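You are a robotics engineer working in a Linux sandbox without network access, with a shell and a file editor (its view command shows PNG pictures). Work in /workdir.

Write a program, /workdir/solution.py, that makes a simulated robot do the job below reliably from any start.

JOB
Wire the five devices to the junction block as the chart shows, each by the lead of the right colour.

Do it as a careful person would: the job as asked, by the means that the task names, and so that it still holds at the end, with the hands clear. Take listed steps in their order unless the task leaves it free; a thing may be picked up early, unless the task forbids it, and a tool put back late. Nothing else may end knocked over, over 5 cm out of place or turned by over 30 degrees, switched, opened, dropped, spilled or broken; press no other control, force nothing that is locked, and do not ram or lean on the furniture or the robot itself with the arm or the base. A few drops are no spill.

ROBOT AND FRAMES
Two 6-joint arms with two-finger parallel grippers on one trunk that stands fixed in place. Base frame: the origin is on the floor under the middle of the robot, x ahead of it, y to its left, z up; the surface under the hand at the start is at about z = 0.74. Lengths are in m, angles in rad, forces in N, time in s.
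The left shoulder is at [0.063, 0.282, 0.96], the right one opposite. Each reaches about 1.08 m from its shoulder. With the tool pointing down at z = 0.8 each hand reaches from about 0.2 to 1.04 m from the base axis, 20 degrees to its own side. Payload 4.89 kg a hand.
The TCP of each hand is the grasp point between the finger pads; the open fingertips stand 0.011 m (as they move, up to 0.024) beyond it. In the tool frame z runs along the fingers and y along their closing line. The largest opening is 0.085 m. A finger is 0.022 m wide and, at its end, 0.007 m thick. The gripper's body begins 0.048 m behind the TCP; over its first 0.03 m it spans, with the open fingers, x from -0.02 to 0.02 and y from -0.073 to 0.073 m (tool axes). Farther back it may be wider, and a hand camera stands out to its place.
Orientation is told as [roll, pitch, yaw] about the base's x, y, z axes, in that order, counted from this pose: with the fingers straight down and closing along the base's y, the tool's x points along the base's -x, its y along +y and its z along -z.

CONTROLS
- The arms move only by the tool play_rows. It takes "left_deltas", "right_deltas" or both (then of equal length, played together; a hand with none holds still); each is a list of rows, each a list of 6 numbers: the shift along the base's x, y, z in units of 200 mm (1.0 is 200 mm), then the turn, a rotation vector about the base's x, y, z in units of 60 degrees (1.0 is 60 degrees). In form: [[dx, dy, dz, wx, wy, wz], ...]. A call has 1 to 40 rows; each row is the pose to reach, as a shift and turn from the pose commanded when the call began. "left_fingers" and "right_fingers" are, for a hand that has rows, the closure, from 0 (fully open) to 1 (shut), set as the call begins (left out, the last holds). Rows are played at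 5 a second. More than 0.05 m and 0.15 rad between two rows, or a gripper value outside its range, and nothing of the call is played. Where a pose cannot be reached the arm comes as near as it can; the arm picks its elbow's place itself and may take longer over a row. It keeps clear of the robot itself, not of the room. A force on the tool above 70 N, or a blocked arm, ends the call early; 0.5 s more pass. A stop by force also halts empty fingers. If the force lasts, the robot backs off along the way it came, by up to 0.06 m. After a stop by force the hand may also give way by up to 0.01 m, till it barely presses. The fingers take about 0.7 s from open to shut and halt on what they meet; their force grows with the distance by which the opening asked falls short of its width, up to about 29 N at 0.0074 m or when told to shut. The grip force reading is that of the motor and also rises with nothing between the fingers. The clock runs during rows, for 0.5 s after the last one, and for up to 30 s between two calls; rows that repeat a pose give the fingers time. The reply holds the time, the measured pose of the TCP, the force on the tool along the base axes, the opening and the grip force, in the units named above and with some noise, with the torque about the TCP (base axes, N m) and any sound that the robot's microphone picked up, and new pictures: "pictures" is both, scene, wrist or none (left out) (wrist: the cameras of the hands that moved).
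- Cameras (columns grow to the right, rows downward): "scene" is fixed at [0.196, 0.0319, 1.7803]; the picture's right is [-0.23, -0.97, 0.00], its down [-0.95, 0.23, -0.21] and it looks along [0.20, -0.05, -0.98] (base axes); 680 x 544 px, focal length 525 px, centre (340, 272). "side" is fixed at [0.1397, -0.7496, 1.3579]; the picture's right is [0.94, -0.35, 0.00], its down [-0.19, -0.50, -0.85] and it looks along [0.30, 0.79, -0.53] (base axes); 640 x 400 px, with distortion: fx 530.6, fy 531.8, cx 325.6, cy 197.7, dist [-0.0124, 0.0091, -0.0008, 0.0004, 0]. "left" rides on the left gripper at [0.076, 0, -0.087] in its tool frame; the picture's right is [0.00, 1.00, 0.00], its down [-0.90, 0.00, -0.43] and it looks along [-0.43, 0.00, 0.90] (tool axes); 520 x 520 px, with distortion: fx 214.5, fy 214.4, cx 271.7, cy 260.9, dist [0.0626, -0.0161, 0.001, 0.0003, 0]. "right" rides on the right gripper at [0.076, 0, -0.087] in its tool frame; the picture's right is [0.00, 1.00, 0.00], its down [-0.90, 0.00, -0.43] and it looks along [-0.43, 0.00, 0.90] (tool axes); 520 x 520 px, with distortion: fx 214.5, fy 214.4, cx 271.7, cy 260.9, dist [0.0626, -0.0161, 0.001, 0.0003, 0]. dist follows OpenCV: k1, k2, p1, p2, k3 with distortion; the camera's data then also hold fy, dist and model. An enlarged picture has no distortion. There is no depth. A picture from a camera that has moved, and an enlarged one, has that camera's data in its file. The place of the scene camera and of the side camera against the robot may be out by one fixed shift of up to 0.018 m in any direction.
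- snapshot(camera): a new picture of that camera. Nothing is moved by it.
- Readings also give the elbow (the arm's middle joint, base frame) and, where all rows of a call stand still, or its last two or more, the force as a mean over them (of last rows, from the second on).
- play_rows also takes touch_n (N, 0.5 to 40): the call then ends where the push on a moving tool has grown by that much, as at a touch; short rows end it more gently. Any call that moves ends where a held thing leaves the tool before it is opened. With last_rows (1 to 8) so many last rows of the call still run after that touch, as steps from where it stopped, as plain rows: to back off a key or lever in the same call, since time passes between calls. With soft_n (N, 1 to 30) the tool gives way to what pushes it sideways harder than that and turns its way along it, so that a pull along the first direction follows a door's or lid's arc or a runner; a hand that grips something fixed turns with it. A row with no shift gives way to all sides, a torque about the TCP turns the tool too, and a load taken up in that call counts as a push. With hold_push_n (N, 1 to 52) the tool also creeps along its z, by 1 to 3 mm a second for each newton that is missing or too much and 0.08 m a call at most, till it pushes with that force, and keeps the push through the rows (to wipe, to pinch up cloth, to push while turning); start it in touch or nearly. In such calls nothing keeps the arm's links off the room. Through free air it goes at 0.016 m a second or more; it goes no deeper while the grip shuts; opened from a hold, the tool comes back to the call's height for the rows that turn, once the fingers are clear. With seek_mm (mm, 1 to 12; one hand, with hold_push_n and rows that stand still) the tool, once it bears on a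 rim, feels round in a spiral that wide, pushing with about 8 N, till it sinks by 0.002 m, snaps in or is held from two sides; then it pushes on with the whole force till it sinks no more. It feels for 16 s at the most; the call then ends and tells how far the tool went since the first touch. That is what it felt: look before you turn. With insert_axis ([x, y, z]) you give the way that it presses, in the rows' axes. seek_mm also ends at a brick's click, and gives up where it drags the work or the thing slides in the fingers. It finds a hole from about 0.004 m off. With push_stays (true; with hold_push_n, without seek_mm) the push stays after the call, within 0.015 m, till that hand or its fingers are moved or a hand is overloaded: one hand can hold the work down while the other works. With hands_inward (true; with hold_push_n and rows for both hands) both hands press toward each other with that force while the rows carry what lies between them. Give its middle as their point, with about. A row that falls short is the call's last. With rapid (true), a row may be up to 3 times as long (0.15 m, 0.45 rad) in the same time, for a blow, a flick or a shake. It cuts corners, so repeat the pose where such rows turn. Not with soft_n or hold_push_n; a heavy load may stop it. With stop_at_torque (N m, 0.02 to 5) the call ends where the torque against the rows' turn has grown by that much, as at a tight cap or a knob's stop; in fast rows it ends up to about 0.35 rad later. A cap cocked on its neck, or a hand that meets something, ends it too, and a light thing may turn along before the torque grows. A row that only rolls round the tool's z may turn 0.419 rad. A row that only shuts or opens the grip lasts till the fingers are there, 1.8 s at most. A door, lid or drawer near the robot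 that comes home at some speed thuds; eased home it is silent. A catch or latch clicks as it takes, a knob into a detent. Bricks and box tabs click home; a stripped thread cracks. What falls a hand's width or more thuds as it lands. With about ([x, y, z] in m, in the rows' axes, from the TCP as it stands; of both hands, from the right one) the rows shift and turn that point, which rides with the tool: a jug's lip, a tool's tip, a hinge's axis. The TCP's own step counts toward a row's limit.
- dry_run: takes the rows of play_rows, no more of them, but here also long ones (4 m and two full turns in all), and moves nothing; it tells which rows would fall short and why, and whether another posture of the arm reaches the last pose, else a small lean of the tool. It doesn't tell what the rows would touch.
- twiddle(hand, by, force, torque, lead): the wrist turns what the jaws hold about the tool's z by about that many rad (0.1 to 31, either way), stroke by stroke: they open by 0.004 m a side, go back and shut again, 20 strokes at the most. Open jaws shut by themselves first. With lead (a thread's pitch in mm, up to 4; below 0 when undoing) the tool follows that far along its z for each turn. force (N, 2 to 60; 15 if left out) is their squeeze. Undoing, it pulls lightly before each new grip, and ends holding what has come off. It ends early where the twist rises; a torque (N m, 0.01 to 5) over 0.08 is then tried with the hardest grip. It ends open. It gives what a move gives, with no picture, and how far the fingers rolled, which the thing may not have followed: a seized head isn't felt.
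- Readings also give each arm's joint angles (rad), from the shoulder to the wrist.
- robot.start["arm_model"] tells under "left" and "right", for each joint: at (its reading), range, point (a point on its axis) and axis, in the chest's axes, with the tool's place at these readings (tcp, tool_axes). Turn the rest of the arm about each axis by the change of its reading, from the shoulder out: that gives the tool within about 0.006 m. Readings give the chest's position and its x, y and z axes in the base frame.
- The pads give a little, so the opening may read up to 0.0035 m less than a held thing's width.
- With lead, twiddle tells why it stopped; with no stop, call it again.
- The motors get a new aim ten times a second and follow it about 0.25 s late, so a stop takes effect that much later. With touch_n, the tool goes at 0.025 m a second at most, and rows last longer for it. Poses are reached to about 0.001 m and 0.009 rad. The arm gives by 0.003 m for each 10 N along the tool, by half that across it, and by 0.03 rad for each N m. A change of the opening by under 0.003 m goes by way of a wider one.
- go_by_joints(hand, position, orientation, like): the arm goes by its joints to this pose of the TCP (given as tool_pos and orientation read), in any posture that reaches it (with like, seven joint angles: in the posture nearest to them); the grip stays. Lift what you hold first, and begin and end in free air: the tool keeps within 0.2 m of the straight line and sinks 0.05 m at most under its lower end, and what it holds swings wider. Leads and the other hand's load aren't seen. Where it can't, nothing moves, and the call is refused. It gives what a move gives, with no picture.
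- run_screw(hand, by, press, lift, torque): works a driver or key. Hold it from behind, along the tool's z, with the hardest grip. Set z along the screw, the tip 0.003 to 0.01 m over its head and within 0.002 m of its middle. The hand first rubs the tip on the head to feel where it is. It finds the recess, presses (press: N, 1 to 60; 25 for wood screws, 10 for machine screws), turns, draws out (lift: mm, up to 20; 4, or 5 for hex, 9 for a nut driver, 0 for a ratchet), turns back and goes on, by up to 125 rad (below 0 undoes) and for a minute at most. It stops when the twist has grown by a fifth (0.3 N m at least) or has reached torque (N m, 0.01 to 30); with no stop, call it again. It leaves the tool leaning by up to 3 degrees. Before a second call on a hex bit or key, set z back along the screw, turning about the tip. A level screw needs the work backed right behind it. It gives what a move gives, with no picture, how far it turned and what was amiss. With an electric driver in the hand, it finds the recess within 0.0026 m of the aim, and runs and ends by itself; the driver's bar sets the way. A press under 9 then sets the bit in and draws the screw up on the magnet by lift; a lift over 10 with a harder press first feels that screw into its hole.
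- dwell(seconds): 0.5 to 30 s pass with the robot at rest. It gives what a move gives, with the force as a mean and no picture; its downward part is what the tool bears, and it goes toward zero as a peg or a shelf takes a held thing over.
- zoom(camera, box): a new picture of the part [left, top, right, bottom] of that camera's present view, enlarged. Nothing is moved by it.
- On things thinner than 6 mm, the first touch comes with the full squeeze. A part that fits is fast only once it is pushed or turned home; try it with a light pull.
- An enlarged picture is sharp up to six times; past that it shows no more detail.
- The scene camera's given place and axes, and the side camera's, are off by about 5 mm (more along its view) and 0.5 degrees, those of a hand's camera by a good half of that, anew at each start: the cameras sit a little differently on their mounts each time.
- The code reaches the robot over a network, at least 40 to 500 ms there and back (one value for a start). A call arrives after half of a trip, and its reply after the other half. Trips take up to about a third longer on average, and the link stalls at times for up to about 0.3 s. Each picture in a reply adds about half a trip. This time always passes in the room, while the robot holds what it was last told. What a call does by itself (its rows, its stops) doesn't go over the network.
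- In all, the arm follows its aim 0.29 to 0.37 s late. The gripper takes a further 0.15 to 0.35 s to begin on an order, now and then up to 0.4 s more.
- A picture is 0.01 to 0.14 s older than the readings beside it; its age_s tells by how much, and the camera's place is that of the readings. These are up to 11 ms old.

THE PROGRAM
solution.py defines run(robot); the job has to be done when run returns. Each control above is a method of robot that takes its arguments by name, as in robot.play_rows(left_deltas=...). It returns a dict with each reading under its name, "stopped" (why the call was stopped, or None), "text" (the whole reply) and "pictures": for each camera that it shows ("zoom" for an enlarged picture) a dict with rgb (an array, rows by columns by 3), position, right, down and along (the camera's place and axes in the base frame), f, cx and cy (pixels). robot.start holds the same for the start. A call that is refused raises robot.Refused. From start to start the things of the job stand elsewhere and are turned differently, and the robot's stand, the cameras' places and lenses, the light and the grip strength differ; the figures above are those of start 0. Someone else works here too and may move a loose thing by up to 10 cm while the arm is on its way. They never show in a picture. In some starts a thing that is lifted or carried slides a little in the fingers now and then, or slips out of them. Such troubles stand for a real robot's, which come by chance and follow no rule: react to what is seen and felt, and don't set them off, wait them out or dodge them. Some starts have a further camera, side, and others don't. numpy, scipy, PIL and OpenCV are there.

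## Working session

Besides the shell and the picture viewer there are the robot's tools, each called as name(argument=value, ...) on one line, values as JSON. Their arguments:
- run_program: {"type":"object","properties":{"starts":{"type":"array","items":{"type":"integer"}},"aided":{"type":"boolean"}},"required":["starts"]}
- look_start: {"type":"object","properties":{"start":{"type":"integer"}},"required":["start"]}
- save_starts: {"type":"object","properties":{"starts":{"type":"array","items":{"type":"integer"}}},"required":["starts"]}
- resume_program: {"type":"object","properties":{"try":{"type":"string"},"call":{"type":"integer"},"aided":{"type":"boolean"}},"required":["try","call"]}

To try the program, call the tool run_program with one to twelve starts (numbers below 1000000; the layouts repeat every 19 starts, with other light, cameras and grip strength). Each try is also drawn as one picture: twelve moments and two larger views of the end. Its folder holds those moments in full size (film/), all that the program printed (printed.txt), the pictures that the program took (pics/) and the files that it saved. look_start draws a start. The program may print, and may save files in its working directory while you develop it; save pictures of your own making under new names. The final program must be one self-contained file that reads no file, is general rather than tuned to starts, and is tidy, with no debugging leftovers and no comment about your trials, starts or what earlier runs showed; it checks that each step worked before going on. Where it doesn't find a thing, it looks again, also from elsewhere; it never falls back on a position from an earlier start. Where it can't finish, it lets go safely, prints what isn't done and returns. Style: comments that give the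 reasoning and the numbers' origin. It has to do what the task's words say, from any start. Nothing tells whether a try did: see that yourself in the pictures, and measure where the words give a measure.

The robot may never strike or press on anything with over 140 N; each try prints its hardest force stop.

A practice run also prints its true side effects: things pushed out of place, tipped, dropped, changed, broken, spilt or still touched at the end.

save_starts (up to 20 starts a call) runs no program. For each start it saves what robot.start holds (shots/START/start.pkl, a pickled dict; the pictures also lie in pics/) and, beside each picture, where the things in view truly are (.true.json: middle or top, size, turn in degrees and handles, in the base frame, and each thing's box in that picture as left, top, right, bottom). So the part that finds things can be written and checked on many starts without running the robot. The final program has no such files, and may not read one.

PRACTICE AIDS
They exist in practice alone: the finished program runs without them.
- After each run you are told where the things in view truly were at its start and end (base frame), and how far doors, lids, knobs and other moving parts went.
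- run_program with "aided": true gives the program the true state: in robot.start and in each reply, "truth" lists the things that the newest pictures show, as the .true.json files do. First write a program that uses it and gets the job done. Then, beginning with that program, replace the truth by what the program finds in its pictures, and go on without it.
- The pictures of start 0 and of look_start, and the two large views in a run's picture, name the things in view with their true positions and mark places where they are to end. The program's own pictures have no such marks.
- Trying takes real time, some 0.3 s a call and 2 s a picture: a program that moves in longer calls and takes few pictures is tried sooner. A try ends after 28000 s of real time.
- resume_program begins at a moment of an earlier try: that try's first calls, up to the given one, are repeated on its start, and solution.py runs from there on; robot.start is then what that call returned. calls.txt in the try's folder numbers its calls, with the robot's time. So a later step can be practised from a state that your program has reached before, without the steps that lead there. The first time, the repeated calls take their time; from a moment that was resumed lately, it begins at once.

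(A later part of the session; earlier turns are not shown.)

```bash
cd /workdir/dev; cat src/50_job.py
```

```text
# ------------------------------------------------------------------ the job

class Stuck(Exception):
    """The job can't go on."""


class Job:
    """The two arms, and all that is known of the row and of the work done so far."""

    def __init__(self, robot):
        self.sounds = set()
        self.arms = [Arm(robot, hand, self.sounds) for hand in HANDS]
        self.arm = self.arms[1]
        self.row = None
        self.faces = {}                         # pictures of the row's front: the hand that took each
        self.wiring = {}                        # colour: the numbers of its two sockets
        self.seats = {}                         # socket's number: the arm that saw its plug home, and where
        self.proud = set()                      # sockets whose plugs stood out at the last look
        self.failures = dict.fromkeys(TINTS, 0)     # rounds since a plug of that colour went in
        self.lead = None                        # the colour that is being wired
        self.chance = np.random.default_rng(0)

    # ---- moving about

    def park(self):
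        rest = Pose((0.33, 0.5 * self.arm.side, 1.12))
        if np.linalg.norm(self.arm.pose.position - rest.position) > 0.02:
            self.go(rest, OPEN, rest=0)

    def use(self, arm):
        """Only one arm at a time is over the table."""
        if arm is not self.arm:
            self.park()
        self.arm = arm

    def way_to(self, target, opening):
        """The lowest way to a pose on which the hand keeps clear of the row."""
        start, outline = self.arm.pose, hand_outline(opening)
        least = 0.8 * min(0.03, *(self.row.clearance(pose.points(outline)) for pose in (start, target)))
        for z in self.row.table + np.array([0.0, 0.12, 0.16, 0.21, 0.33]):
            way = [start.raised_to(z), target.raised_to(z), target]
            if all(self.row.clearance(pose.points(outline)) > least for pose in steps([start] + way, 0.02, 0.15)):
                break
        return way

    def go(self, target, opening=None, rest=2):
        """Move the empty hand to a pose. The fingers move meanwhile, where there is room for that."""
        arm, row = self.arm, self.row
        if not row:
            return arm.move([target], opening, rest=rest)
        widest = max(arm.width, opening or 0)
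        if opening and row.clearance(arm.pose.points(hand_outline(widest))) < 0.005:
            arm.move([arm.pose.raised_to(row.table + 0.2)], rest=0)
        if opening and row.clearance(target.points(hand_outline(widest))) < 0.025:
            arm.grip(opening)
            widest = opening
        return arm.move(self.way_to(target, widest), opening, rest=rest)

    def carry(self, way, widths):
        """Take what is held along a way; False if its lead has caught on something or it is lost.

        A latch lets go at 9 N, so the hand stops at 4. A jolt that is over at once doesn't count.
        """
        arm = self.arm
        poses = steps([arm.pose] + way, 0.02, 0.13)
        for _ in range(4):
            if arm.move(poses, touch_n=4):
                return arm.holds(widths)
            note("   jolt", arm.pose.values[:4], arm.force, arm.width)
            if np.linalg.norm(arm.force) > 3 or not arm.holds(widths):
                break
            poses = poses[np.argmin([np.linalg.norm(pose.values - arm.pose.values) for pose in poses]):]
        return False

    def choose_arm(self, way):
        """Use an arm that reaches all these poses; False if neither does.

        A wrist turns 2 rad toward its own side at the most; else the nearer arm is the better.
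        """
        yaw = way[0].yaw
        side = -yaw if abs(yaw) > 1.75 else np.mean([pose.position[1] for pose in way]) + 0.1 * self.arm.side
        for arm in sorted(self.arms, key=lambda arm: -side * arm.side):
            self.use(arm)
            if arm.reaches(way):
                return True
        return False

    # ---- looking

    def find_block(self):
        for arm, x, y in zip(self.arms * 2, (0.42, 0.42, 0.48, 0.36), (0, 0, 0.1, -0.1)):
            self.use(arm)
            self.go(Pose((x, y, 1.0), 0, 0.75), OPEN)
            ports = find_ports([arm.zoom(left, 50, 280) for left in (0, 240)])
            if ports is not None:
                return ports
        raise Stuck("the junction block is not to be seen")

    def survey(self):
        """Find the sockets, and with their help the errors of the two hand cameras."""
        ports = self.find_block()
        centre, left = ports.mean(0), unit((ports[0] - ports[-1]) * [1, 1, 0])
        yaw = np.arctan2(-left[0], left[1])
        for outer, turn in ((0.29, 0.52), (0.35, 0.3), (0.22, 0.65)):
            for arm in self.arms:
                self.use(arm)
                for along, way, lean in ((0.04, 1, 0.45), (0.0, -1, 0.85), (outer, 1, 0.85), (outer, -1, 0.45)):
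                    target = centre + arm.side * along * left
                    self.go(viewpoint(target, 0.26, 0.3 + lean, yaw + arm.side * way * turn, lean))
                    self.faces[arm.look(target, 270)] = arm.hand
            ports = fit_sockets(self.faces, ports)[1]
            devices = find_device_sockets(self.faces, ports)
            first = int(((devices - centre) @ left > 0).sum())
            mounts, sockets, miss = fit_sockets(self.faces, np.insert(devices, first, ports, 0))
            note("row", *sockets[[0, 4, -1]], round(miss, 5))
            if len(devices) == len(TINTS) and miss < 0.0005:    # a good fit misses by 0.2 mm
                for arm in self.arms:
                    arm.mount = mounts[arm.hand]
                self.row = Row(sockets, first)
                return
        raise Stuck("the five devices' sockets are not to be made out")

    def read_chart(self):
        """Look at the chart over the block, from other places too till each row is read beyond doubt."""
        row = self.row
        for arm, along in zip(self.arms[::-1] * 3, (0, 0, -0.06, 0.06, -0.12, 0.12)):
            self.use(arm)
            self.go(placed(CAMERA, row.point(-0.14, along, 0.36), row.yaw - 2 * along, 0.85), OPEN)
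            wide = arm.zoom(50, 20, 420)
            for picture in (arm.look(chart_middle(wide, 0.36), 300), wide):
                tables = chart_likenesses(picture, row, self.faces)
                note("chart", tables and [(table.argmax(1), np.diff(np.sort(table))[:, -1].min().round(2)) for table in tables])
                # The right match leads the next by 0.2 or more, and no two rows name the same thing.
                if tables and all(np.diff(np.sort(table))[:, -1].min() > 0.12
                                  and len(set(table.argmax(1))) == len(table) for table in tables):
                    for lead, device, port in zip(*(table.argmax(1) for table in tables)):
                        self.wiring[list(TINTS)[lead]] = sorted((row.devices[device], row.ports[port]))
                    return
        raise Stuck("the chart is not to be read")

    def overview(self, along=0.0):
        if along:
            self.use(self.arms[along < 0])
        self.go(Pose(self.row.point(-0.17, along, 0.34), self.row.yaw, 0.1), OPEN)
        middle = self.row.point(-0.2, along, 0)
        return TableView([self.arm.zoom(left, 15, 280) for left in (0, 240)], self.row,
                         middle - [0.24, 0.55, 0], middle + [0.24, 0.55, 0], 0.001)

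    def close_view(self, point, yaw):
        """A look from straight above, where the height of a thing does not shift its place."""
        most = 0.6 if point[0] < 0.36 else np.pi        # near the robot the hand must be beyond its camera
        self.go(viewpoint(point, 0.29, 0.0, np.clip(yaw, -most, most), 0.0), OPEN)
        return TableView([self.arm.look(point, 130)], self.row, point - 0.09, point + 0.09, 0.0005)

    def inspect(self, k):
        """How far the plug in socket k stands out; None if the socket is empty."""
        seat = self.row.seat(k)
        for turn in (0, 0.3, -0.3):             # a cable may be in the way
            self.go(viewpoint(seat, 0.26, 0.6, self.row.yaw + turn, 0.25))
            out = seated_plug(self.arm.look(seat, 87), seat, self.row.yaw)
            if out is not None:
                return out
        return None

    # ---- handling

    def take(self, pose, opening, widths, squeeze=0.0):
        """Lower the fingers to this pose and shut them; True if they hold something that wide."""
        arm = self.arm
        pose = Pose(pose.position, arm.pose.yaw + wrap(pose.yaw - arm.pose.yaw), pose.lean)
        if not (self.go(pose.shifted(0.05 * UP), opening, rest=1) and arm.move([pose.shifted(0.022 * UP)])):
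            return False
        arm.move([pose], step=0.002, rest=2, touch_n=4)
        high = arm.pose.position[2] - pose.position[2]
        if high < 0.005:                    # a cable under a fingertip keeps it 3 mm up
            arm.grip(squeeze)
        note("   take high", round(high, 4), "width", arm.width)
        if high < 0.005 and arm.holds(widths):
            return True
        self.let_go(opening)
        return False

    def let_go(self, opening=0.022):
        self.arm.relax()
        self.arm.grip(opening)
        self.arm.move([self.arm.pose.shifted(-0.06 * self.arm.pose.axes[:, 2])], step=0.02, rest=0)

    def socket_for(self, plug, view):
        """The left end of a U goes to the left socket, so that the cable gets no twist."""
        free = [k for k in self.wiring[plug.colour] if k not in self.row.filled]
        yaws = view.trace(plug)[1]
        curl = yaws[0] - yaws[-1]
        if abs(curl) < 1:                   # the bend is out of sight
            curl = sum(plug.local(other.centre)[1] for other in view.plugs_of(plug.colour))
        return free[-1] if curl > 0 else free[0]

    def before(self, k, held=HELD):
        """The pose in which a held plug is looked at before it goes into socket k."""
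        return placed(held, self.row.seat(k) - 0.06 * self.row.inward + 0.03 * UP, self.row.yaw, LEAN)

    def plan(self, start, k, layings):
        """The first of these layings that an arm reaches between start and socket k; or None."""
        ready = placed(HELD, self.row.seat(k), self.row.yaw, LEAN)
        return next((laying for laying in layings if self.choose_arm(
            [start.shifted(0.15 * UP), start] + sum(laying, []) + [self.before(k), ready])), None)

    def layings(self, colour, view, start, k):
        """Ways to lay a lead out 0.29 m wide; after a failure that width is left to chance."""
        width = self.chance.uniform(0.19, 0.33) if self.failures[colour] > 1 else 0.29
        return laying_ways(view, colour, start, k, sum(self.wiring[colour]) - k, width)

    def connect(self, plug, view, crowding):
        """Take a plug and put it in. False if it lies so that it can't be taken."""
        row, colour = self.row, plug.colour
        k, grip = self.socket_for(plug, view), plug_grip(view, plug, crowding + 0.15)
        if not grip:
            return False
        spread = max(np.linalg.norm(other.centre - plug.centre) for other in view.plugs_of(colour))
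        if row.holding(colour) or (spread > 0.15 and np.linalg.norm(plug.centre - row.seat(k)) < 0.17):
            laying = self.plan(grip.pose, k, [()])      # the lead is laid out already
        else:
            laying = self.plan(grip.pose, k, self.layings(colour, view, grip.pose, k))
        if laying is None:
            note("   out of reach")
            return False
        close = self.close_view(plug.centre, plug.yaw)
        near = [other for other in close.plugs_of(colour)
                if np.linalg.norm(other.centre - plug.centre) < 0.012 and other.axis @ plug.axis > 0.8]
        if not near:                        # someone has moved it, or it is not to be made out there
            note("   gone")
            return self.failures[colour] % 2 == 1
        grip = plug_grip(close, near[0], crowding)
        if not grip:
            return False
        if not self.take(grip.pose, grip.opening, ON_PLUG):
            return self.failures[colour] % 2 == 1
        if self.deliver(colour, k, self.arm.pose.local(near[0].centre) * [1, 0, 1], laying, view):
            self.failures[colour] = 0
        return True

    def lay_anew(self, colour, view):
        """If a lead's second plug is not to be had, the first is drawn and the lead laid out again."""
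        row, (k,) = self.row, self.row.holding(colour)
        home = placed(HELD, row.seat(k), row.yaw, LEAN)
        drawn = home.shifted(-0.025 * row.inward)
        laying = self.plan(home, k, self.layings(colour, view, drawn, k))
        note("   anew", k, bool(laying))
        if laying and self.take(home, 0.022, ON_PLUG):
            if self.arm.move([drawn], step=0.002, touch_n=18):
                del row.filled[k]
                self.sounds.discard("pop")
                self.deliver(colour, k, HELD, laying, view)
            else:
                self.let_go()

    def deliver(self, colour, k, held, laying, view):
        """Bring the held plug to socket k and put it in. If that fails, it is laid down."""
        arm, before = self.arm, self.before(k, held)
        if laying:
            there = self.carry(laying[0], ON_PLUG) and arm.move(laying[1] + [before], step=0.015, rest=2)
        else:
            there = (self.carry([arm.pose.shifted(0.06 * UP)], ON_PLUG)
                     and self.carry(self.way_to(before, arm.width), ON_PLUG))
        if not (there and arm.holds(ON_PLUG) and self.insert(k, held)):
            self.lay_down(colour, view)
            return False
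        self.let_go()
        self.row.filled[k] = colour
        self.seats[k] = arm, self.inspect(k)
        if self.seats[k][1] is None:
            del self.row.filled[k]
        return k in self.row.filled

    def insert(self, k, held):
        """See how the plug sits in the fingers, and push it into socket k till it clicks."""
        arm, row = self.arm, self.row
        expected = arm.pose.points(held)
        centre, pitch, score = held_plug(arm.look(expected, 90), expected, arm.pose.yaw)
        note("   to", k, "held", 1000 * (centre - expected), round(pitch, 3), round(score, 2))
        if score < 0.45 or not -0.45 < pitch < 0.3:
            return False
        # The picture is good to 1 mm and 0.02 rad, like the grasp: only a clear difference counts.
        if abs(pitch) < 0.05 and np.linalg.norm(centre - expected) < 0.003:
            centre, pitch = expected, 0.0
        pin = centre + COLLAR_END * (np.cos(pitch) * heading(arm.pose.yaw) + np.sin(pitch) * UP)
        # The hand leans so as to level the plug. A socket forgives 0.1 rad, should room be short.
        homes = (placed(arm.pose.local(pin) * [1, 0, 1], row.sockets[k], row.yaw, LEAN - pitch + left)
                 for left in (0.0, 0.05, 0.1))
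        home = next((home for home in homes if row.clearance(home.points(hand_outline(arm.width))) > 0.001), None)
        if not home:
            note("   no room")
            return False
        note("   lean", round(home.lean, 2))
        ready = home.shifted(-0.018 * row.inward)
        arm.move([ready], step=0.02, rest=2)
        self.sounds.discard("snap")
        self.push(home, 15)
        if "snap" not in self.sounds and (home.position - arm.pose.position) @ row.inward < 0.006:
            self.push(home, 20)
        if "snap" not in self.sounds and arm.holds(ON_PLUG):    # the pin is on the rim: feel for the hole
            arm.stay(5, hold_push_n=17, seek_mm=4, insert_axis=row.inward.tolist())
            note("   sought", arm.width, arm.force, arm.pose.position - home.position, self.sounds)
            arm.relax()
        if "snap" not in self.sounds:
            arm.move([arm.pose.shifted(-0.025 * row.inward)], step=0.003)
            return False
        return True

    def push(self, home, force):
        """The latch takes at 12 N at the most, and at about 25 N the plug slides in the pads."""
        if self.arm.holds(ON_PLUG):
            self.arm.move([home.shifted(0.01 * self.row.inward)], step=0.001, rest=2, touch_n=force)
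        note("   pushed", self.arm.width, self.arm.force, self.arm.pose.position - home.position, self.sounds)

    def lay_down(self, colour, view):
        """Put a plug that is badly held or has caught on a clear spot nearby, to be taken anew."""
        arm = self.arm
        if arm.width > ON_CABLE[0]:
            spots, costs = view.spots(view.clutter(colour))
            spot = spots[np.argmin(costs + 3 * np.linalg.norm((spots - arm.pose.position)[:, :2], axis=1))]
            pose = placed(HELD, spot + 0.008 * UP, arm.pose.yaw, LEAN)
            note("   lay down", spot)
            self.carry(self.way_to(pose.shifted(0.04 * UP), arm.width) + [pose], (ON_CABLE[0], ON_PLUG[1]))
            self.let_go()

    def shift(self, ends):
        """Pinch the cable of one of these ends, and lay that end on a clear spot; False if none will do."""
        # What has not helped is not done over and over: chance plays a growing part in the choice.
        noise = 0.06 * (self.failures[self.lead] - 1)
        shifts = sorted((shift for end in ends for shift in end.shifts()),
                        key=lambda shift: shift.cost + noise * self.chance.random())
        for _ in range(15):
            if not shifts:
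                break
            best = shifts[0]
            if self.choose_arm([best.grip.pose.shifted(0.15 * UP), best.grip.pose] + best.way):
                self.carry_out(best)
                return True
            shifts = [shift for shift in shifts
                      if shift.turn != best.turn or np.linalg.norm(shift.point - best.point) > 0.04]
        note("   no pinch")
        return False

    def carry_out(self, shift):
        arm, point = self.arm, shift.point
        note("   shift", shift.info, round(shift.cost, 2), shift.grip.pose.values[:4], "->", shift.way[-1].values[:4], "top", round(shift.way[2].position[2], 3))
        for _ in range(2):                  # a cable that arches up is not where it seemed from aside
            view = self.close_view(point, shift.grip.pose.yaw)
            found = view.on_cable(shift.colour, point, shift.yaw)
            if not found:
                note("   no cable there")
                return
            point, off = found[0], np.linalg.norm(found[0] - point)
            if off < 0.012:
                break
        course = point + np.outer([-0.02, 0.02], heading(found[1]))
        grip = cable_grip(view, view.clutter(shift.colour, None, course), point, shift.yaw, shift.turn,
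                          shift.grip.pose.lean)
        note("   close", round(grip.room, 3), round(grip.crowding, 2), point - shift.point)
        if grip.room > 0.002 and self.take(grip.pose, grip.opening, ON_CABLE, 0.001):
            low, high = (pose.shifted(grip.pose.position - shift.grip.pose.position) for pose in shift.way[:2])
            if not self.carry([low, high] + shift.way[2:], ON_CABLE):
                arm.move([arm.pose.shifted(min(low.position[2] - arm.pose.position[2], 0) * UP)], touch_n=4)
            self.let_go(0.018)

    # ---- the work, step by step

    def check_row(self):
        """Look at every plug that was put in, and press home those that have been drawn out a bit."""
        row = self.row
        self.sounds.discard("pop")
        for k in sorted(row.filled, key=lambda k: (self.seats[k][0] is not self.arm, k)):
            arm, seat = self.seats[k]
            seat = min(seat, 0.0003)                        # it may not have been quite home at the first look
            self.use(arm)
            home = placed(HELD, row.seat(k), row.yaw, LEAN)
            self.proud.add(k)
            for presses_left in (3, 2, 1, 0):
                out = self.inspect(k)
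                note("   check", k, out, seat)
                if out is None:
                    del row.filled[k]
                if out is None or out - seat < 0.0007:      # two looks at a plug differ by 0.5 mm at most
                    self.proud.discard(k)
                    break
                if presses_left and self.take(home.shifted(-out * row.inward), 0.022, ON_PLUG):
                    self.push(home, 17)
                    self.let_go()
                    seat = min(out, seat + 0.001)           # if the press doesn't move it, it was home

    def unwired(self):
        return [colour for colour in self.wiring if len(self.row.holding(colour)) < 2]

    def loose(self):
        return {colour for colour in self.wiring if not self.row.holding(colour)}

    def margin(self, colour, view):
        """How far a loose lead is from the table's near edge; less than 0 if it hangs over."""
        depths = [self.row.local(FreeEnd(view, plug).course())[:, 0].min() for plug in view.plugs_of(colour)]
        return min(depths, default=0.0) - self.row.edge

    def urgency(self, colour, view):
        """Leads are wired from the row outward, since each one comes to lie on those farther out.

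        One that is begun is finished first, unless another may slide off the table or it won't go.
        """
        row = self.row
        urgency = max((row.local(plug.centre)[0] for plug in view.plugs_of(colour)), default=row.edge + 0.03)
        if row.holding(colour):
            urgency += 1
        else:
            margin = self.margin(colour, view)
            note("     outermost", colour, round(margin, 3))
            urgency = 2.3 - margin if margin < 0.015 else urgency
        return urgency + 0.5 * (colour == self.lead) - 3 * (self.failures[colour] // 9)

    def next_lead(self, view):
        """The most urgent lead; but a loose one on top of it goes first, or it would be carried off.

        Of two that are woven together the outer one goes first: the other has more room to be dragged.
        """
        colour = max(self.unwired(), key=lambda colour: self.urgency(colour, view))
        if self.row.holding(colour) or self.margin(colour, view) < 0:
            return colour
        for _ in range(2):                  # a pile may be three deep
            for other in sorted(view.above(view.plugs_of(colour)) & self.loose()):
                woven = colour in view.above(view.plugs_of(other))
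                note("   pile", other, "on", colour, "woven", woven)
                if self.failures[other] < 4 and not (woven and self.margin(other, view) > self.margin(colour, view)):
                    colour = other
                    break
        return colour

    def work_on(self, colour, view):
        """One step with this lead: put a plug in, or else lay it so that it can be taken."""
        row, failures = self.row, self.failures[colour]
        if not view.plugs_of(colour):
            sides = (self.overview(along) for along in (0.3 * self.arm.side, -0.3 * self.arm.side))
            view = next((side for side in sides if side.plugs_of(colour)), view)
        # An end that is on top has the least cable to be drawn from under others. Else the nearer is taken.
        plugs = sorted(view.plugs_of(colour), key=lambda plug: len(view.above([plug]) & self.loose())
                       + np.linalg.norm(plug.centre - row.seat(self.socket_for(plug, view))))
        if row.holding(colour) and failures % 5 == 0:
            plugs = []                      # four rounds have not helped
        # A cable next to the plug is mostly just pushed aside; that is risked once shifts have failed.
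        crowding = min(0.15 + 0.2 * failures, 0.85)
        if (any(self.connect(plug, view, crowding) for plug in plugs)
                or self.shift([FreeEnd(view, plug) for plug in plugs])):
            return
        if row.holding(colour):
            self.lay_anew(colour, view)
        else:                               # nothing is left but to take it with what lies on it
            any(self.connect(plug, view, np.inf) for plug in plugs)

    def wire(self):
        """Ten rounds would do if every plug lay free; the rest are for shifting leads and for slips."""
        self.row.edge = self.overview().near_edge()
        note("edge", self.row.edge)
        for _ in range(50):
            view = self.overview()
            self.lead = self.next_lead(view)
            self.failures[self.lead] += 1
            note("ROUND", _, self.lead, self.failures[self.lead], "clock", self.arm.robot.clock)
            if self.failures[self.lead] > 18:
                break
            self.work_on(self.lead, view)
            if "pop" in self.sounds or not self.unwired():
                self.check_row()
            if not self.unwired():
                return
        self.check_row()

    def withdraw(self):
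        """Set down whatever is still in the hand, and take the arm away."""
        arm = self.arm
        if self.row and arm.holds((ON_CABLE[0], ON_PLUG[1])):
            depth, along, _ = self.row.local(arm.pose.position)
            arm.relax()
            arm.move([Pose(self.row.point(min(depth, -0.08), along, 0.03), arm.pose.yaw, arm.pose.lean)],
                     step=0.005, touch_n=4)
            self.let_go()
        self.park()

    def undone(self):
        if not self.wiring:
            return ["no lead is wired"]
        row = self.row
        return ([f"the {colour} lead has {len(row.holding(colour))} of its 2 plugs in" for colour in self.unwired()]
                + [f"a {row.filled[k]} plug may not be quite home" for k in self.proud if k in row.filled])


def run(robot):
    job = Job(robot)
    try:
        job.survey()
        job.read_chart()
        job.wire()
    except Exception as trouble:            # whatever it is, the hand must still let go and leave
        print(f"Stopped ({type(trouble).__name__}): {trouble}")
    try:
        job.withdraw()
    except robot.Refused as trouble:
        print("The arm could not be taken away:", trouble)
    undone = job.undone()
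    print("Not done: " + "; ".join(undone) if undone else "All five devices are wired as the chart shows.")
```

```bash
cd /workdir/dev; cat src/10_head.py src/40_arm.py; cat debug.py
```

```text
"""Wire five devices to a junction block, each by the lead that the chart names.

All is found with the two hand cameras. They first survey the row of sockets, which also tells how
each camera sits on its mount, and read the chart. Then every round begins with a new look at the
table and does one step: it puts a plug in, or lays a lead's end where its plug can be taken. So a
lead that was moved or has slipped is simply found again. A plug counts as in once its latch has
clicked and a picture shows it home, and all ten are looked at once more at the end.
"""
import cv2
import numpy as np
from scipy import ndimage
from scipy.optimize import least_squares, minimize
from scipy.spatial.transform import Rotation

HANDS = ("left", "right")
UP = np.array([0.0, 0.0, 1.0])
TABLE_Z = 0.74          # the task's figure; refined from the sockets' height

# A plug along its axis, from the middle of its coloured barrel (measured in enlarged pictures).
BOOT_END, BARREL_END, COLLAR_END, PIN_END = -0.021, 0.011, 0.019, 0.029
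BARREL_R, CABLE_R, CABLE_LENGTH = 0.007, 0.00225, 0.5

# The sockets, measured the same way: a hole in a flat silver ring on an upright face.
SOCKET_HEIGHT = 0.04
HOLE_R, RING_INNER_R, RING_OUTER_R = 0.003, 0.0098, 0.0126
PORTS, PORT_PITCH = 8, 0.033


def unit(v):
    return np.asarray(v, float) / np.linalg.norm(v)


def heading(yaw):
    return np.array([np.cos(yaw), np.sin(yaw), 0.0])


def wrap(angle):
    return (angle + np.pi) % (2 * np.pi) - np.pi


def grid(origin, across, down, width, height, res):
    """Points of a plane, one for each pixel of a picture of it."""
    u, v = np.meshgrid(np.arange(width) * res, np.arange(height) * res)
    return origin + u[..., None] * np.asarray(across) + v[..., None] * np.asarray(down)


def peaks(response, spacing, least):
    """Rows and columns of the local maxima above a level, the highest first."""
    top = (response == ndimage.maximum_filter(response, spacing)) & (response > least)
    found = np.argwhere(top)
    return found[np.argsort(-response[top])]


# ------------------------------------------------------------------ pictures

class Picture:
    """An enlarged picture (so without distortion) and its camera.

    mount holds the camera's errors: shift and turn in its own axes, and share of the focal length.
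    """

    def __init__(self, data, mount=np.zeros(7)):
        self.data = data
        self.rgb = np.asarray(data["rgb"], np.float32)
        self.centre = np.array([data["cx"], data["cy"]])
        self.place(mount)

    def place(self, mount):
        axes = np.array([self.data[key] for key in ("right", "down", "along")], float).T
        self.position = np.asarray(self.data["position"]) + axes @ mount[:3]
        self.axes = axes @ Rotation.from_rotvec(mount[3:6]).as_matrix()
        self.f = self.data["f"] * (1 + mount[6])

    def project(self, points):
        seen = (np.asarray(points) - self.position) @ self.axes
        depth = np.maximum(seen[..., 2:], 1e-3)
        return self.f * seen[..., :2] / depth + self.centre

    def holds(self, points, margin=0):
        pixels = self.project(points)
        size = np.array(self.rgb.shape[1::-1]) - 1
        return ((pixels >= margin) & (pixels <= size - margin)).all(-1)

    def sample(self, points, image=None):
        """The picture's values at an array (rows, columns, 3) of points."""
        pixels = self.project(points).astype(np.float32)
        return cv2.remap(self.rgb if image is None else image, pixels[..., 0], pixels[..., 1],
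                         cv2.INTER_LINEAR, borderMode=cv2.BORDER_REPLICATE)

    def onto_level(self, points, z):
        """Where these points appear on the level z."""
        rays = np.asarray(points) - self.position
        return self.position + rays * (z - self.position[2]) / rays[..., 2:]


def gradient(image, sigma):
    smooth = cv2.GaussianBlur(image, (0, 0), sigma)
    return cv2.Sobel(smooth, -1, 1, 0, scale=1 / 8), cv2.Sobel(smooth, -1, 0, 1, scale=1 / 8)



# ------------------------------------------------------------------ the arms

CAMERA = np.array([0.076, 0.0, -0.087])         # in the tool's axes, as the task gives them
CAMERA_AXES = np.array([[0.0, 1.0, 0.0], [-0.903, 0.0, -0.43], [-0.43, 0.0, 0.903]]).T
OPEN = 0.085


class Pose:
    """Where a hand is. With a positive lean it stands back from its fingertips, like a pen."""

    def __init__(self, position, yaw=0.0, lean=0.0, roll=0.0):
        self.position = np.array(position, float)
        self.yaw, self.lean, self.roll = yaw, lean, roll
        self.values = np.append(self.position, (yaw, lean, roll))
        self.turn = Rotation.from_euler("xyz", [roll, -lean, yaw])
        self.axes = self.turn.as_matrix() * [-1, 1, -1]

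    def shifted(self, by):
        return Pose(self.position + by, self.yaw, self.lean, self.roll)

    def raised_to(self, z):
        return self.shifted(max(z - self.position[2], 0) * UP)

    def points(self, local):
        return self.position + np.asarray(local) @ self.axes.T

    def local(self, points):
        return (np.asarray(points) - self.position) @ self.axes


def placed(local, point, yaw, lean):
    """The pose that brings a point given in the tool's axes to this place."""
    return Pose(point - Pose(np.zeros(3), yaw, lean).points(local), yaw, lean)


def viewpoint(target, distance, tilt, yaw, lean):
    """The pose from which the camera sees target at this distance and tilt from the vertical."""
    return placed(CAMERA, target - distance * (np.sin(tilt) * heading(yaw) - np.cos(tilt) * UP), yaw, lean)


def steps(way, step, turn):
    """Poses along a way from its first pose on, no farther apart than step and turn."""
    poses = []
    for start, end in zip(way, way[1:]):
        change = end.values - start.values
        count = max(np.linalg.norm(change[:3]) / step, np.linalg.norm(change[3:]) / turn, 1)
        poses += [Pose(values[:3], *values[3:])
                  for values in np.linspace(start.values, end.values, int(np.ceil(count)) + 1)[1:]]
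    return poses


def hand_outline(opening):
    """Points on the outside of a hand, in the tool's axes; its sizes are measured in pictures."""
    half = opening / 2
    # z, and there the half sizes in x and y: pads, fingers, knuckles, body, wrist
    sections = np.array([(0.024, 0.011, half + 0.007), (0.017, 0.011, half + 0.014),
                         (-0.005, 0.011, half + 0.014), (-0.02, 0.014, half + 0.033),
                         (-0.07, 0.02, max(0.068, half + 0.033)), (-0.105, 0.0375, 0.043),
                         (-0.2, 0.045, 0.045), (-0.26, 0.06, 0.06)])[::-1]
    z = np.union1d(sections[:, 0], np.arange(-0.26, 0.024, 0.015))
    x, y = (np.interp(z, sections[:, 0], sections[:, k]) for k in (1, 2))
    body = [np.c_[a * x, b * y, z] for a in (-1, 1) for b in (-1, -0.5, 0, 0.5, 1)]
    corners = np.array([(a, b, c) for a in (-1, 1) for b in (-1, 1) for c in (-1, 1)])
    camera = [0.081, 0, -0.1] + 0.017 * corners
    front_box = [-0.042, 0, -0.104] + corners * [0.013, 0.018, 0.019]
    return np.vstack(body + [camera, front_box])


def cramped(points, yaw, lean):
    """How far a hand that is down at these points would bring its wrist too near to a shoulder.

    The wrist is 0.26 m up the tool's axis; the wedge that it can't enter is mapped by dry runs.
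    """
    wrists = np.asarray(points) - 0.26 * np.sin(lean) * heading(yaw)
    return np.maximum(np.minimum(np.abs(wrists[..., 1]) + 0.02, 0.335) - wrists[..., 0], 0)


class Arm:
    """One arm with its hand and camera."""

    def __init__(self, robot, hand, sounds):
        self.robot, self.hand, self.sounds = robot, hand, sounds
        self.side = 1 if hand == "left" else -1
        self.lens = robot.start["pictures"][hand]
        self.mount = np.zeros(7)
        self.pose, self.aim = Pose(np.zeros(3)), np.zeros(3)
        self.read(robot.start)

    def call(self, control, **arguments):
        reply = getattr(self.robot, control)(**arguments)
        self.sounds.update(sound for sound in ("snap", "pop") if sound in str(reply.get("heard")))
        return reply

    def read(self, reply):
        roll, pitch, yaw = reply[f"{self.hand}_orientation"]
        yaw = self.pose.yaw + wrap(yaw - self.pose.yaw)     # the wrist can turn beyond a half turn
        self.pose = Pose(reply[f"{self.hand}_tool_pos"], yaw, -pitch, roll)
        self.force = np.array(reply[f"{self.hand}_wrist_force"])
        self.width = reply[f"{self.hand}_grip_width"]
        # Rows count from the aim of the last call. The hand misses that by 0.6 mm at random and
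        # gives way under load, so the aim is reckoned up, and drawn to the readings in free air.
        miss = self.pose.position - self.aim
        if reply["stopped"] or np.linalg.norm(miss) > 0.01:
            self.aim = self.pose.position
        elif np.linalg.norm(self.force) < 2:
            self.aim = self.aim + 0.25 * miss

    def rows(self, poses):
        rows = [np.append((pose.position - self.aim) / 0.2,
                          (pose.turn * self.pose.turn.inv()).as_rotvec() / (np.pi / 3)).tolist()
                for pose in poses]
        return {f"{self.hand}_deltas": rows}

    def reaches(self, way):
        poses = steps([self.pose] + way, 0.3, 0.8)
        return "fall short" not in self.call("dry_run", **self.rows(poses))["text"]

    def move(self, way, opening=None, step=0.04, rest=1, **options):
        """Go through these poses and stay at the last for rest rows; False if the hand didn't get there."""
        if opening is not None:
            options[f"{self.hand}_fingers"] = 1 - opening / OPEN
        poses = steps([self.pose.shifted(self.aim - self.pose.position)] + way, step, 0.13) + way[-1:] * rest
        for first in range(0, len(poses), 38):
            part = poses[first:first + 38]
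            reply = self.call("play_rows", **self.rows(part), **options)
            self.aim = part[-1].position
            self.read(reply)
            if (reply["stopped"] or np.linalg.norm(self.pose.position - part[-1].position) > 0.012
                    or (self.pose.turn * part[-1].turn.inv()).magnitude() > 0.05):
                note("      short", self.pose.values, part[-1].values) if not reply["stopped"] else 0
                return False
        return True

    def stay(self, rows, **options):
        self.read(self.call("play_rows", **{f"{self.hand}_deltas": [[0.0] * 6] * rows}, **options))

    def grip(self, opening):
        """Set the fingers without moving the hand; six rows give them time to get there."""
        self.stay(6, **{f"{self.hand}_fingers": 1 - opening / OPEN})

    def holds(self, widths):
        return widths[0] < self.width < widths[1]

    def relax(self):
        """Stop pushing. The arm gives by 0.3 mm for each newton, so its aim lies that far ahead."""
        if np.linalg.norm(self.force) > 3:
            self.aim = self.pose.position - 0.0003 * self.force
            self.move([self.pose])

    def zoom(self, left, top, size):
        left, top = np.clip(np.round([left, top]), 0, len(self.lens["rgb"]) - size).astype(int).tolist()
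        reply = self.call("zoom", camera=self.hand, box=[left, top, left + size, top + size])
        return Picture(reply["pictures"]["zoom"], self.mount)

    def look(self, target, size):
        """An enlarged picture of size by size pixels of the camera's view, round a point."""
        x, y, z = (self.pose.local(target) - CAMERA) @ CAMERA_AXES
        off = self.lens["f"] * np.array([x, y]) / z - size / 2
        return self.zoom(self.lens["cx"] + off[0], self.lens["cy"] + off[1], size)


# ---- development aids
import pickle
np.set_printoptions(precision=4, suppress=True, linewidth=200)
_LOG = []
_NOTES = []


def note(*a):
    _NOTES.append(f"{len(_LOG):4d} " + " ".join(str(x) for x in a))


class _Spy:
    def __init__(self, robot):
        self.robot, self.start, self.n = robot, robot.start, 0
        self.Refused, self.clock = robot.Refused, 0

    def __getattr__(self, name):
        def call(**kw):
            r = getattr(self.robot, name)(**kw)
            self.n += 1
            self.clock = r.get("clock", self.clock)
            if r.get("heard"):
                note("      heard", self.n, r["heard"])
            if r.get("stopped"):
                note("      stopped", self.n, str(r["stopped"])[:90])
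            if name == "dry_run" and "fall short" in r["text"]:
                note("      dry", r["text"][:200].replace("\n", " "))
            e = {k: v for k, v in r.items() if k not in ("pictures", "text", "arm_model")}
            e["pictures"] = {k: {a: b for a, b in p.items() if a != "rgb"} for k, p in (r.get("pictures") or {}).items()}
            _LOG.append((self.n, name, kw, e))
            return r
        return call


_run, _job_init = run, Job.__init__
_JOBS = []


def _init(self, robot):
    _job_init(self, robot)
    _JOBS.append(self)


Job.__init__ = _init


def run(robot):
    try:
        _run(_Spy(robot))
    finally:
        job = _JOBS[-1]
        open("notes.txt", "w").write("\n".join(_NOTES) + "\n")
        pickle.dump(dict(log=_LOG, sockets=job.row and job.row.sockets, mounts={a.hand: a.mount for a in job.arms}), open("log.pkl", "wb"))


_wire = Job.wire


def wire(self):
    if PROBE:
        for k in (0, 6, 11, 12):
            seat = self.row.seat(k)
            self.go(viewpoint(seat, 0.26, 0.6, self.row.yaw, 0.25))
            note("empty", k, seated_plug(self.arm.look(seat, 87), seat, self.row.yaw))
    _wire(self)
    self.overview()


Job.wire = wire
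PROBE = False
```

```bash
cd /workdir/dev; cat src/30_table.py; cat e4.py; cat t_exp.py; ls /workdir; ls /workdir/* -d | head -50; df -h /workdir
```

```text
# ------------------------------------------------------------------ the leads on the table

# Each lead's tint against the table: log of red/green and of blue/green, less the table's own.
# Taking the table off removes the light's strength and the camera's colour cast.
TINTS = {"yellow": (0.04, -1.2), "blue": (-0.55, 0.7), "red": (0.9, 0.04),
         "green": (-0.84, -0.29), "white": (-0.13, 0.15)}


def ramp(values, low, high):
    return np.clip((values - low) / (high - low), 0, 1)


def tint(logs):
    return logs[..., [0, 2]] - logs[..., 1:2]


def colour_shares(logs):
    """For each lead, how far (0 to 1) each pixel has its colour; logs are taken against the table."""
    shares = {}
    for colour, own in TINTS.items():
        size = np.hypot(*own)
        along = tint(logs) @ unit(own)
        aside = np.abs(tint(logs) @ unit([own[1], -own[0]]))
        if colour == "white":       # 0.8 lighter than the table, but with hardly a tint
            share = (ramp(logs[..., 1], 0.2, 0.5) * ramp(along, 0.02, 0.1)
                     * ramp(np.hypot(along - size, aside), 0.3, 0.2))
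        else:
            share = ramp(along / size, 0.3, 0.55) * ramp(aside / np.maximum(along, 0.1), 0.7, 0.4)
        shares[colour] = share.astype(np.float32)
    return shares


def disc(radius):
    size = 2 * int(round(radius)) + 1
    return cv2.getStructuringElement(cv2.MORPH_ELLIPSE, (size, size))


def patch(along, aside, radius):
    """Points (along, aside, up) on the upper side of a cylinder."""
    return np.array([(s, t, np.sqrt(max(radius ** 2 - t * t, 0))) for s in along for t in aside])


class Plug:
    """A level plug: the middle of its barrel, and the heading of its pin."""

    def __init__(self, colour, centre, yaw, score=0.0):
        self.colour, self.centre, self.yaw, self.score = colour, centre, wrap(yaw), score
        self.axis = heading(yaw)
        self.side = np.cross(UP, self.axis)

    def points(self, local):
        return self.centre + np.asarray(local) @ np.array([self.axis, self.side, UP])

    def local(self, points):
        return (np.asarray(points) - self.centre) @ np.array([self.axis, self.side, UP]).T


class TableView:
    """A plan of a part of the table, from pictures taken at one place, and the plugs on it."""

    # What a plug looks like: (mask, points, weight). The boot and the cable tell rear from front.
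    LOOK = (("own", patch(np.linspace(-0.009, 0.009, 7), np.linspace(-0.0055, 0.0055, 5), BARREL_R), 1.0),
            ("own", patch(np.linspace(-0.008, 0.008, 5), (-0.0095, 0.0095), 0), -0.3),
            ("own", patch((0.0135, 0.016), (-0.005, -0.003, 0.003, 0.005), BARREL_R), -0.2),
            ("dark", patch((-0.019, -0.017, -0.015), (-0.0015, 0, 0.0015), 0.0035), 0.4),
            ("own", patch((-0.029, -0.026, -0.0235), (0,), 0), 0.2))

    def __init__(self, pictures, row, low, high, res):
        self.pictures, self.row, self.res = pictures, row, res
        self.origin = np.array([low[0], low[1], row.table + 0.004])
        width, height = ((np.asarray(high) - low)[:2] / res).astype(int)
        points = grid(self.origin, (1, 0, 0), (0, 1, 0), width, height, res)
        self.rgb = np.zeros((height, width, 3), np.float32)
        self.seen = np.zeros((height, width), bool)
        for picture in pictures:
            held = picture.holds(points, 1)
            self.rgb[held] = picture.sample(points)[held]
            self.seen |= held
        self.depth = row.local(points)[..., 0]
        self.seen &= (self.depth < 0) & (self.depth > row.edge)
        logs = np.log(self.rgb + 8) - np.log(self.bare_table() + 8)
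        logs[~self.seen] = 0
        self.shares = colour_shares(logs)
        self.dark = (ramp(-logs.max(-1), 0.2, 0.55) * ramp(tint(logs) @ unit(TINTS["white"]), -0.05, 0.05)
                     ).astype(np.float32)
        for k, colour in row.filled.items():            # only the loose plugs are sought
            for mask in (self.shares[colour], self.dark):
                self.paint(mask, Plug(colour, row.seat(k), row.yaw), 0.002, 0.0)
        self.plugs = [plug for colour in TINTS for plug in self.find_plugs(colour)]

    def bare_table(self):
        """The table without the leads: a median over 5 cm, which follows the arms' shadows."""
        filled = self.rgb.astype(np.uint8)
        filled[~self.seen] = np.median(filled[self.seen], 0) if self.seen.any() else 0
        small = cv2.resize(filled, None, fx=self.res / 0.002, fy=self.res / 0.002,
                           interpolation=cv2.INTER_AREA)
        return cv2.resize(cv2.medianBlur(small, 25), filled.shape[1::-1]).astype(np.float32)

    def near_edge(self):
        """The depth of the table's near edge: the sharpest change of tint along the whole row."""
        depths = np.arange(-0.44, -0.15, 0.003)
        strips = [self.seen & (np.abs(self.depth - depth) < 0.0015) for depth in depths]
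        depths, tints = zip(*[(depth, np.median(tint(np.log(self.rgb[strip] + 8)), 0))
                              for depth, strip in zip(depths, strips) if strip.sum() > 300])
        change = np.linalg.norm(np.subtract(tints[2:], tints[:-2]), axis=1)
        return depths[change.argmax() + 2] if change.max() > 0.1 else depths[0]

    def pixels(self, points):
        return (self.pictures[0].onto_level(points, self.origin[2]) - self.origin)[..., :2] / self.res

    def at(self, mask, points):
        pixels = np.moveaxis(self.pixels(points), -1, 0)
        return ndimage.map_coordinates(mask, pixels[::-1], np.float32, order=1)

    def paint(self, mask, plug, swell, value):
        """Set a mask to this value where the plug, thicker by swell, appears."""
        rings = ((BOOT_END, 0.003), (-BARREL_END, BARREL_R), (COLLAR_END, BARREL_R), (PIN_END, 0.0025))
        outline = [(s, (r + swell) * np.cos(turn), (r + swell) * np.sin(turn))
                   for s, r in rings for turn in np.arange(12) * np.pi / 6]
        corners = np.round(self.pixels(plug.points(outline))).astype(np.int32)
        cv2.fillConvexPoly(mask, cv2.convexHull(corners), value)

    def likeness(self, colour, centres, yaws):
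        """How well a plug fits at each of these places; 1.6 at the most."""
        cos, sin = np.cos(yaws)[:, None], np.sin(yaws)[:, None]
        total = 0
        for mask, local, weight in self.LOOK:
            s, t, up = local.T
            points = centres[:, None] + np.stack([s * cos - t * sin, s * sin + t * cos, up + 0 * cos], -1)
            total += weight * self.at(self.dark if mask == "dark" else self.shares[colour], points).mean(1)
        return total

    def find_plugs(self, colour):
        """The plugs of this colour that lie on the table, two at the most."""
        kernel = disc(0.0055 / self.res).astype(np.float32)
        thick = cv2.filter2D(self.shares[colour], -1, kernel / kernel.sum())
        fits = []
        for v, u in peaks(cv2.GaussianBlur(thick, (0, 0), 0.001 / self.res), int(0.007 / self.res), 0.55)[:12]:
            spot = self.origin + self.res * np.array([u, v, 0])
            spot = self.pictures[0].onto_level(spot, self.row.table + 0.011) - 0.004 * UP
            best = np.array([0.0, 0.0, 0.0])
            for reach, step, turn, turn_step in ((0.008, 0.002, np.pi, 0.17), (0.002, 0.0005, 0.2, 0.04)):
                shifts, turns = np.arange(-reach, 1.01 * reach, step), np.arange(-turn, turn, turn_step)
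                tries = best + np.stack(np.meshgrid(shifts, shifts, turns), -1).reshape(-1, 3)
                scores = self.likeness(colour, spot + tries * [1, 1, 0], tries[:, 2])
                best = tries[scores > scores.max() - 0.01]
                best = best[np.abs(wrap(best[:, 2] - best[0, 2])) < 0.5].mean(0)
            fits.append(Plug(colour, spot + best * [1, 1, 0], best[2], scores.max()))
        plugs = []
        for plug in sorted(fits, key=lambda fit: -fit.score):
            if plug.score > 0.95 and all(np.linalg.norm(plug.centre - other.centre) > 0.012 for other in plugs):
                plugs.append(plug)
        return plugs[:2 - len(self.row.holding(colour))]

    def plugs_of(self, colour):
        return [plug for plug in self.plugs if plug.colour == colour]

    def trace(self, plug):
        """The course of a cable from its plug on: points 5 mm apart, and the heading at each.

        Many courses are followed at once, and bends cost, so the best runs straight over crossings.
        """
        mask = cv2.GaussianBlur(self.shares[plug.colour], (0, 0), 0.001 / self.res)
        turns = np.linspace(-0.36, 0.36, 9)
        x, y, _ = plug.points([BOOT_END, 0, 0])
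        courses, scores = np.array([[[x, y, self.row.table + CABLE_R, plug.yaw + np.pi]]]), np.zeros(1)
        best, best_score = courses[0], 0.0
        for _ in range(int(CABLE_LENGTH / 0.005)):
            ends = np.repeat(courses[:, -1], len(turns), 0)
            bends = np.tile(turns, len(courses))
            ends[:, 3] += bends
            ends[:, :2] += 0.005 * np.c_[np.cos(ends[:, 3]), np.sin(ends[:, 3])]
            scores = np.repeat(scores, len(turns)) + self.at(mask, ends[:, :3]) - 0.3 - 2 * bends ** 2
            order = np.argsort(-scores)
            distinct = np.unique(np.round(ends[order] / [0.002, 0.002, 1, 0.15]), axis=0, return_index=True)[1]
            kept = order[np.sort(distinct)[:200]]
            courses = np.concatenate([courses[kept // len(turns)], ends[kept, None]], 1)
            scores = scores[kept]
            if scores[0] > best_score:
                best, best_score = courses[0], scores[0]
            elif scores[0] < best_score - 3:            # nothing for 5 cm
                break
        return best[:, :3], best[:, 3]

    def on_cable(self, colour, point, yaw):
        """The nearest point of a cable that runs about this way, and its heading; or None."""
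        mask = cv2.GaussianBlur(self.shares[colour], (0, 0), 0.0015 / self.res)
        side, along = np.cross(UP, heading(yaw)), np.linspace(-0.012, 0.012, 9)[:, None]
        fits = [(self.at(mask, point + off * side + along * heading(yaw + turn)).mean() - 8 * abs(off), off, turn)
                for off in np.arange(-0.045, 0.045, 0.001) for turn in np.arange(-0.5, 0.51, 0.1)]
        score, off, turn = max(fits)
        return (point + off * side, yaw + turn) if score > 0.35 else None

    def others(self, colour):
        return np.max([share for own, share in self.shares.items() if own != colour], 0)

    def clutter(self, colour, plug=None, course=()):
        """A mask of the cables (1) and plugs (2), without this plug and this stretch of its cable."""
        own = self.shares[colour].copy()
        for other in self.plugs_of(colour):
            self.paint(own, other, 0.0 if other is not plug else 0.001, 2.0 * (other is not plug))
        if len(course):
            cv2.polylines(own, [np.round(self.pixels(course)).astype(np.int32)], False, 0.0, int(0.008 / self.res))
        mask = np.maximum(own, self.others(colour))
        for other in self.plugs:
            if other.colour != colour:
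                self.paint(mask, other, 0.0, 2.0)
        return mask

    def covered(self, colour, points):
        """For points on top of a lead, whether another one lies across it there."""
        return (self.at(self.others(colour), points) > 0.6) & (self.at(self.shares[colour], points) < 0.4)

    def above(self, plugs):
        """The colours of the leads that lie across these plugs' halves of their own."""
        found = set()
        for plug in plugs:
            course = np.vstack([plug.centre + BARREL_R * UP, self.trace(plug)[0][:52]])
            points = np.linspace(course[:-1], course[1:], 5, endpoint=False).reshape(-1, 3)
            hidden = points[self.covered(plug.colour, points)]      # 1 mm apart, so 4 to a crossing
            found |= {colour for colour, share in self.shares.items() if (self.at(share, hidden) > 0.6).sum() > 2}
        return found

    def spots(self, clutter):
        """Places to lay a plug, well away from the row and the edge, and a cost for each."""
        depth, along = np.meshgrid(np.arange(self.row.edge + 0.09, -0.1, 0.015), np.arange(-0.4, 0.41, 0.015))
        spots = self.row.point(depth.reshape(-1, 1), along.reshape(-1, 1), CABLE_R)
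        crowd = cv2.GaussianBlur(np.where(self.seen, clutter, 0.1), (0, 0), 0.016 / self.res)
        return spots, 2.5 * self.at(crowd, spots) + 0.5 * np.abs(depth.ravel() + 0.17)


import os
_START = int(os.getcwd().split("start")[-1])
Job.next_lead = lambda self, view: "yellow"


def _deliver(self, colour, k, held, laying, view):
    arm, row = self.arm, self.row
    arm.move(laying[0][:3], step=0.012)
    anchor = row.point(BOOT_END - COLLAR_END, row.local(row.sockets[k])[1], CABLE_R)
    own = np.sign((row.sockets[sum(self.wiring[colour]) - k] - anchor) @ row.left)

    def state(spot, side):
        ps = [t for t in _LOG[-1][3]["truth"] if t["name"] == "yellow plug"]
        if len(ps) < 2:
            return "none"
        p = max(ps, key=lambda t: np.linalg.norm(t["centre"] - arm.pose.position))
        return f"{np.round((np.array(p['centre']) - spot) * [100, 100 * side, 100]).astype(int).tolist()}t{p['tilt']}"

    for side, roll in ((own, 0), (own, 0.45), (own, -0.45), (-own, 0), (own, 0.2), (-own, 0.3 * (-1) ** _START)):
        for path in np.roll(["v7", "arc", "drag"], _START % 3):
            spot = row.point(-0.17, row.local(anchor)[1] + side * 0.28, CABLE_R)
            half = (spot - anchor) / 2
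            bend = anchor + half + side * np.cross(UP, unit(half)) * np.sqrt(max(CABLE_LENGTH ** 2 / 4 - half @ half, 0))
            v, on = side * row.left, unit(bend - spot)
            line = {"v7": ((spot + .12 * v, .58), (spot + .12 * v, .535), (spot + .04 * on, .485), (spot + .1 * on, .44), (bend, .25)),
                    "arc": ((spot + .1 * v, .58), (spot + .1 * v, .53), (spot, .505), (spot + .1 * on, .485), (spot + .19 * on, .45), (bend, .4), (bend, .25)),
                    "drag": ((spot + .14 * v, .58), (spot + .14 * v, .515), (spot + .05 * v, .49), (spot + .1 * on, .46), (bend, .41), (bend, .25))}[path]
            way = [placed(HELD, p + 0.07 * row.inward + h * UP, row.yaw, LEAN) for p, h in line] + [self.before(k)]
            way = [Pose(p.position, p.yaw, p.lean, roll) for p in way]
            ok = arm.move([Pose(row.point(-0.13, row.local(way[0].position)[1] - 0.15 * side, 0.58), row.yaw, LEAN, roll)], step=0.03, rest=0)
            ok &= arm.move([way[0]], step=0.01, rest=4)
            s0 = state(spot, side)
            ok &= arm.move(way[1:-1], step=0.015, rest=0)
            s1 = state(spot, side)
            ok &= arm.move(way[-1:], step=0.015, rest=5)
            note("EXP", path, int(side * own), roll, ok, "|", s0, "|", s1, "|", state(spot, side))
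            if not arm.holds(ON_PLUG):
                raise Stuck("lost")
    raise Stuck("done")


Job.deliver = _deliver
import glob,sys,re,collections,numpy as np
T=collections.defaultdict(list)
for d in sorted(glob.glob(f'../runs/{sys.argv[1]}')):
    for l in open(d+'/notes.txt'):
        if 'EXP' in l:
            a=l.split('|');h=a[0].split()
            v=[list(map(int,re.findall(r'-?\d+',x))) for x in a[1:]]
            T[(h[3],h[4] if h[3]=='1' else 'x',h[2])].append((d.split('start')[1],h[5],v))
for k in sorted(T):
    out=[]
    for s,ok,v in T[k]:
        f=v[2]
        if not f: out.append('none');continue
        bad=f[2]<-1 or np.hypot(*f[:2])>8
        out.append(f"{s}:{f[0]},{f[1]}{'v' if f[2]<-1 else ''}{'' if ok=='True' else '?'}" if bad else '.')
    print(k,' '.join(out))
dev
pics
runs
shots
solution.py
start0
v
/workdir/dev
/workdir/pics
/workdir/runs
/workdir/shots
/workdir/solution.py
/workdir/start0
/workdir/v
Filesystem      Size  Used Avail Use% Mounted on
/dev/vda        252G  3.0G   79G   4% /
```

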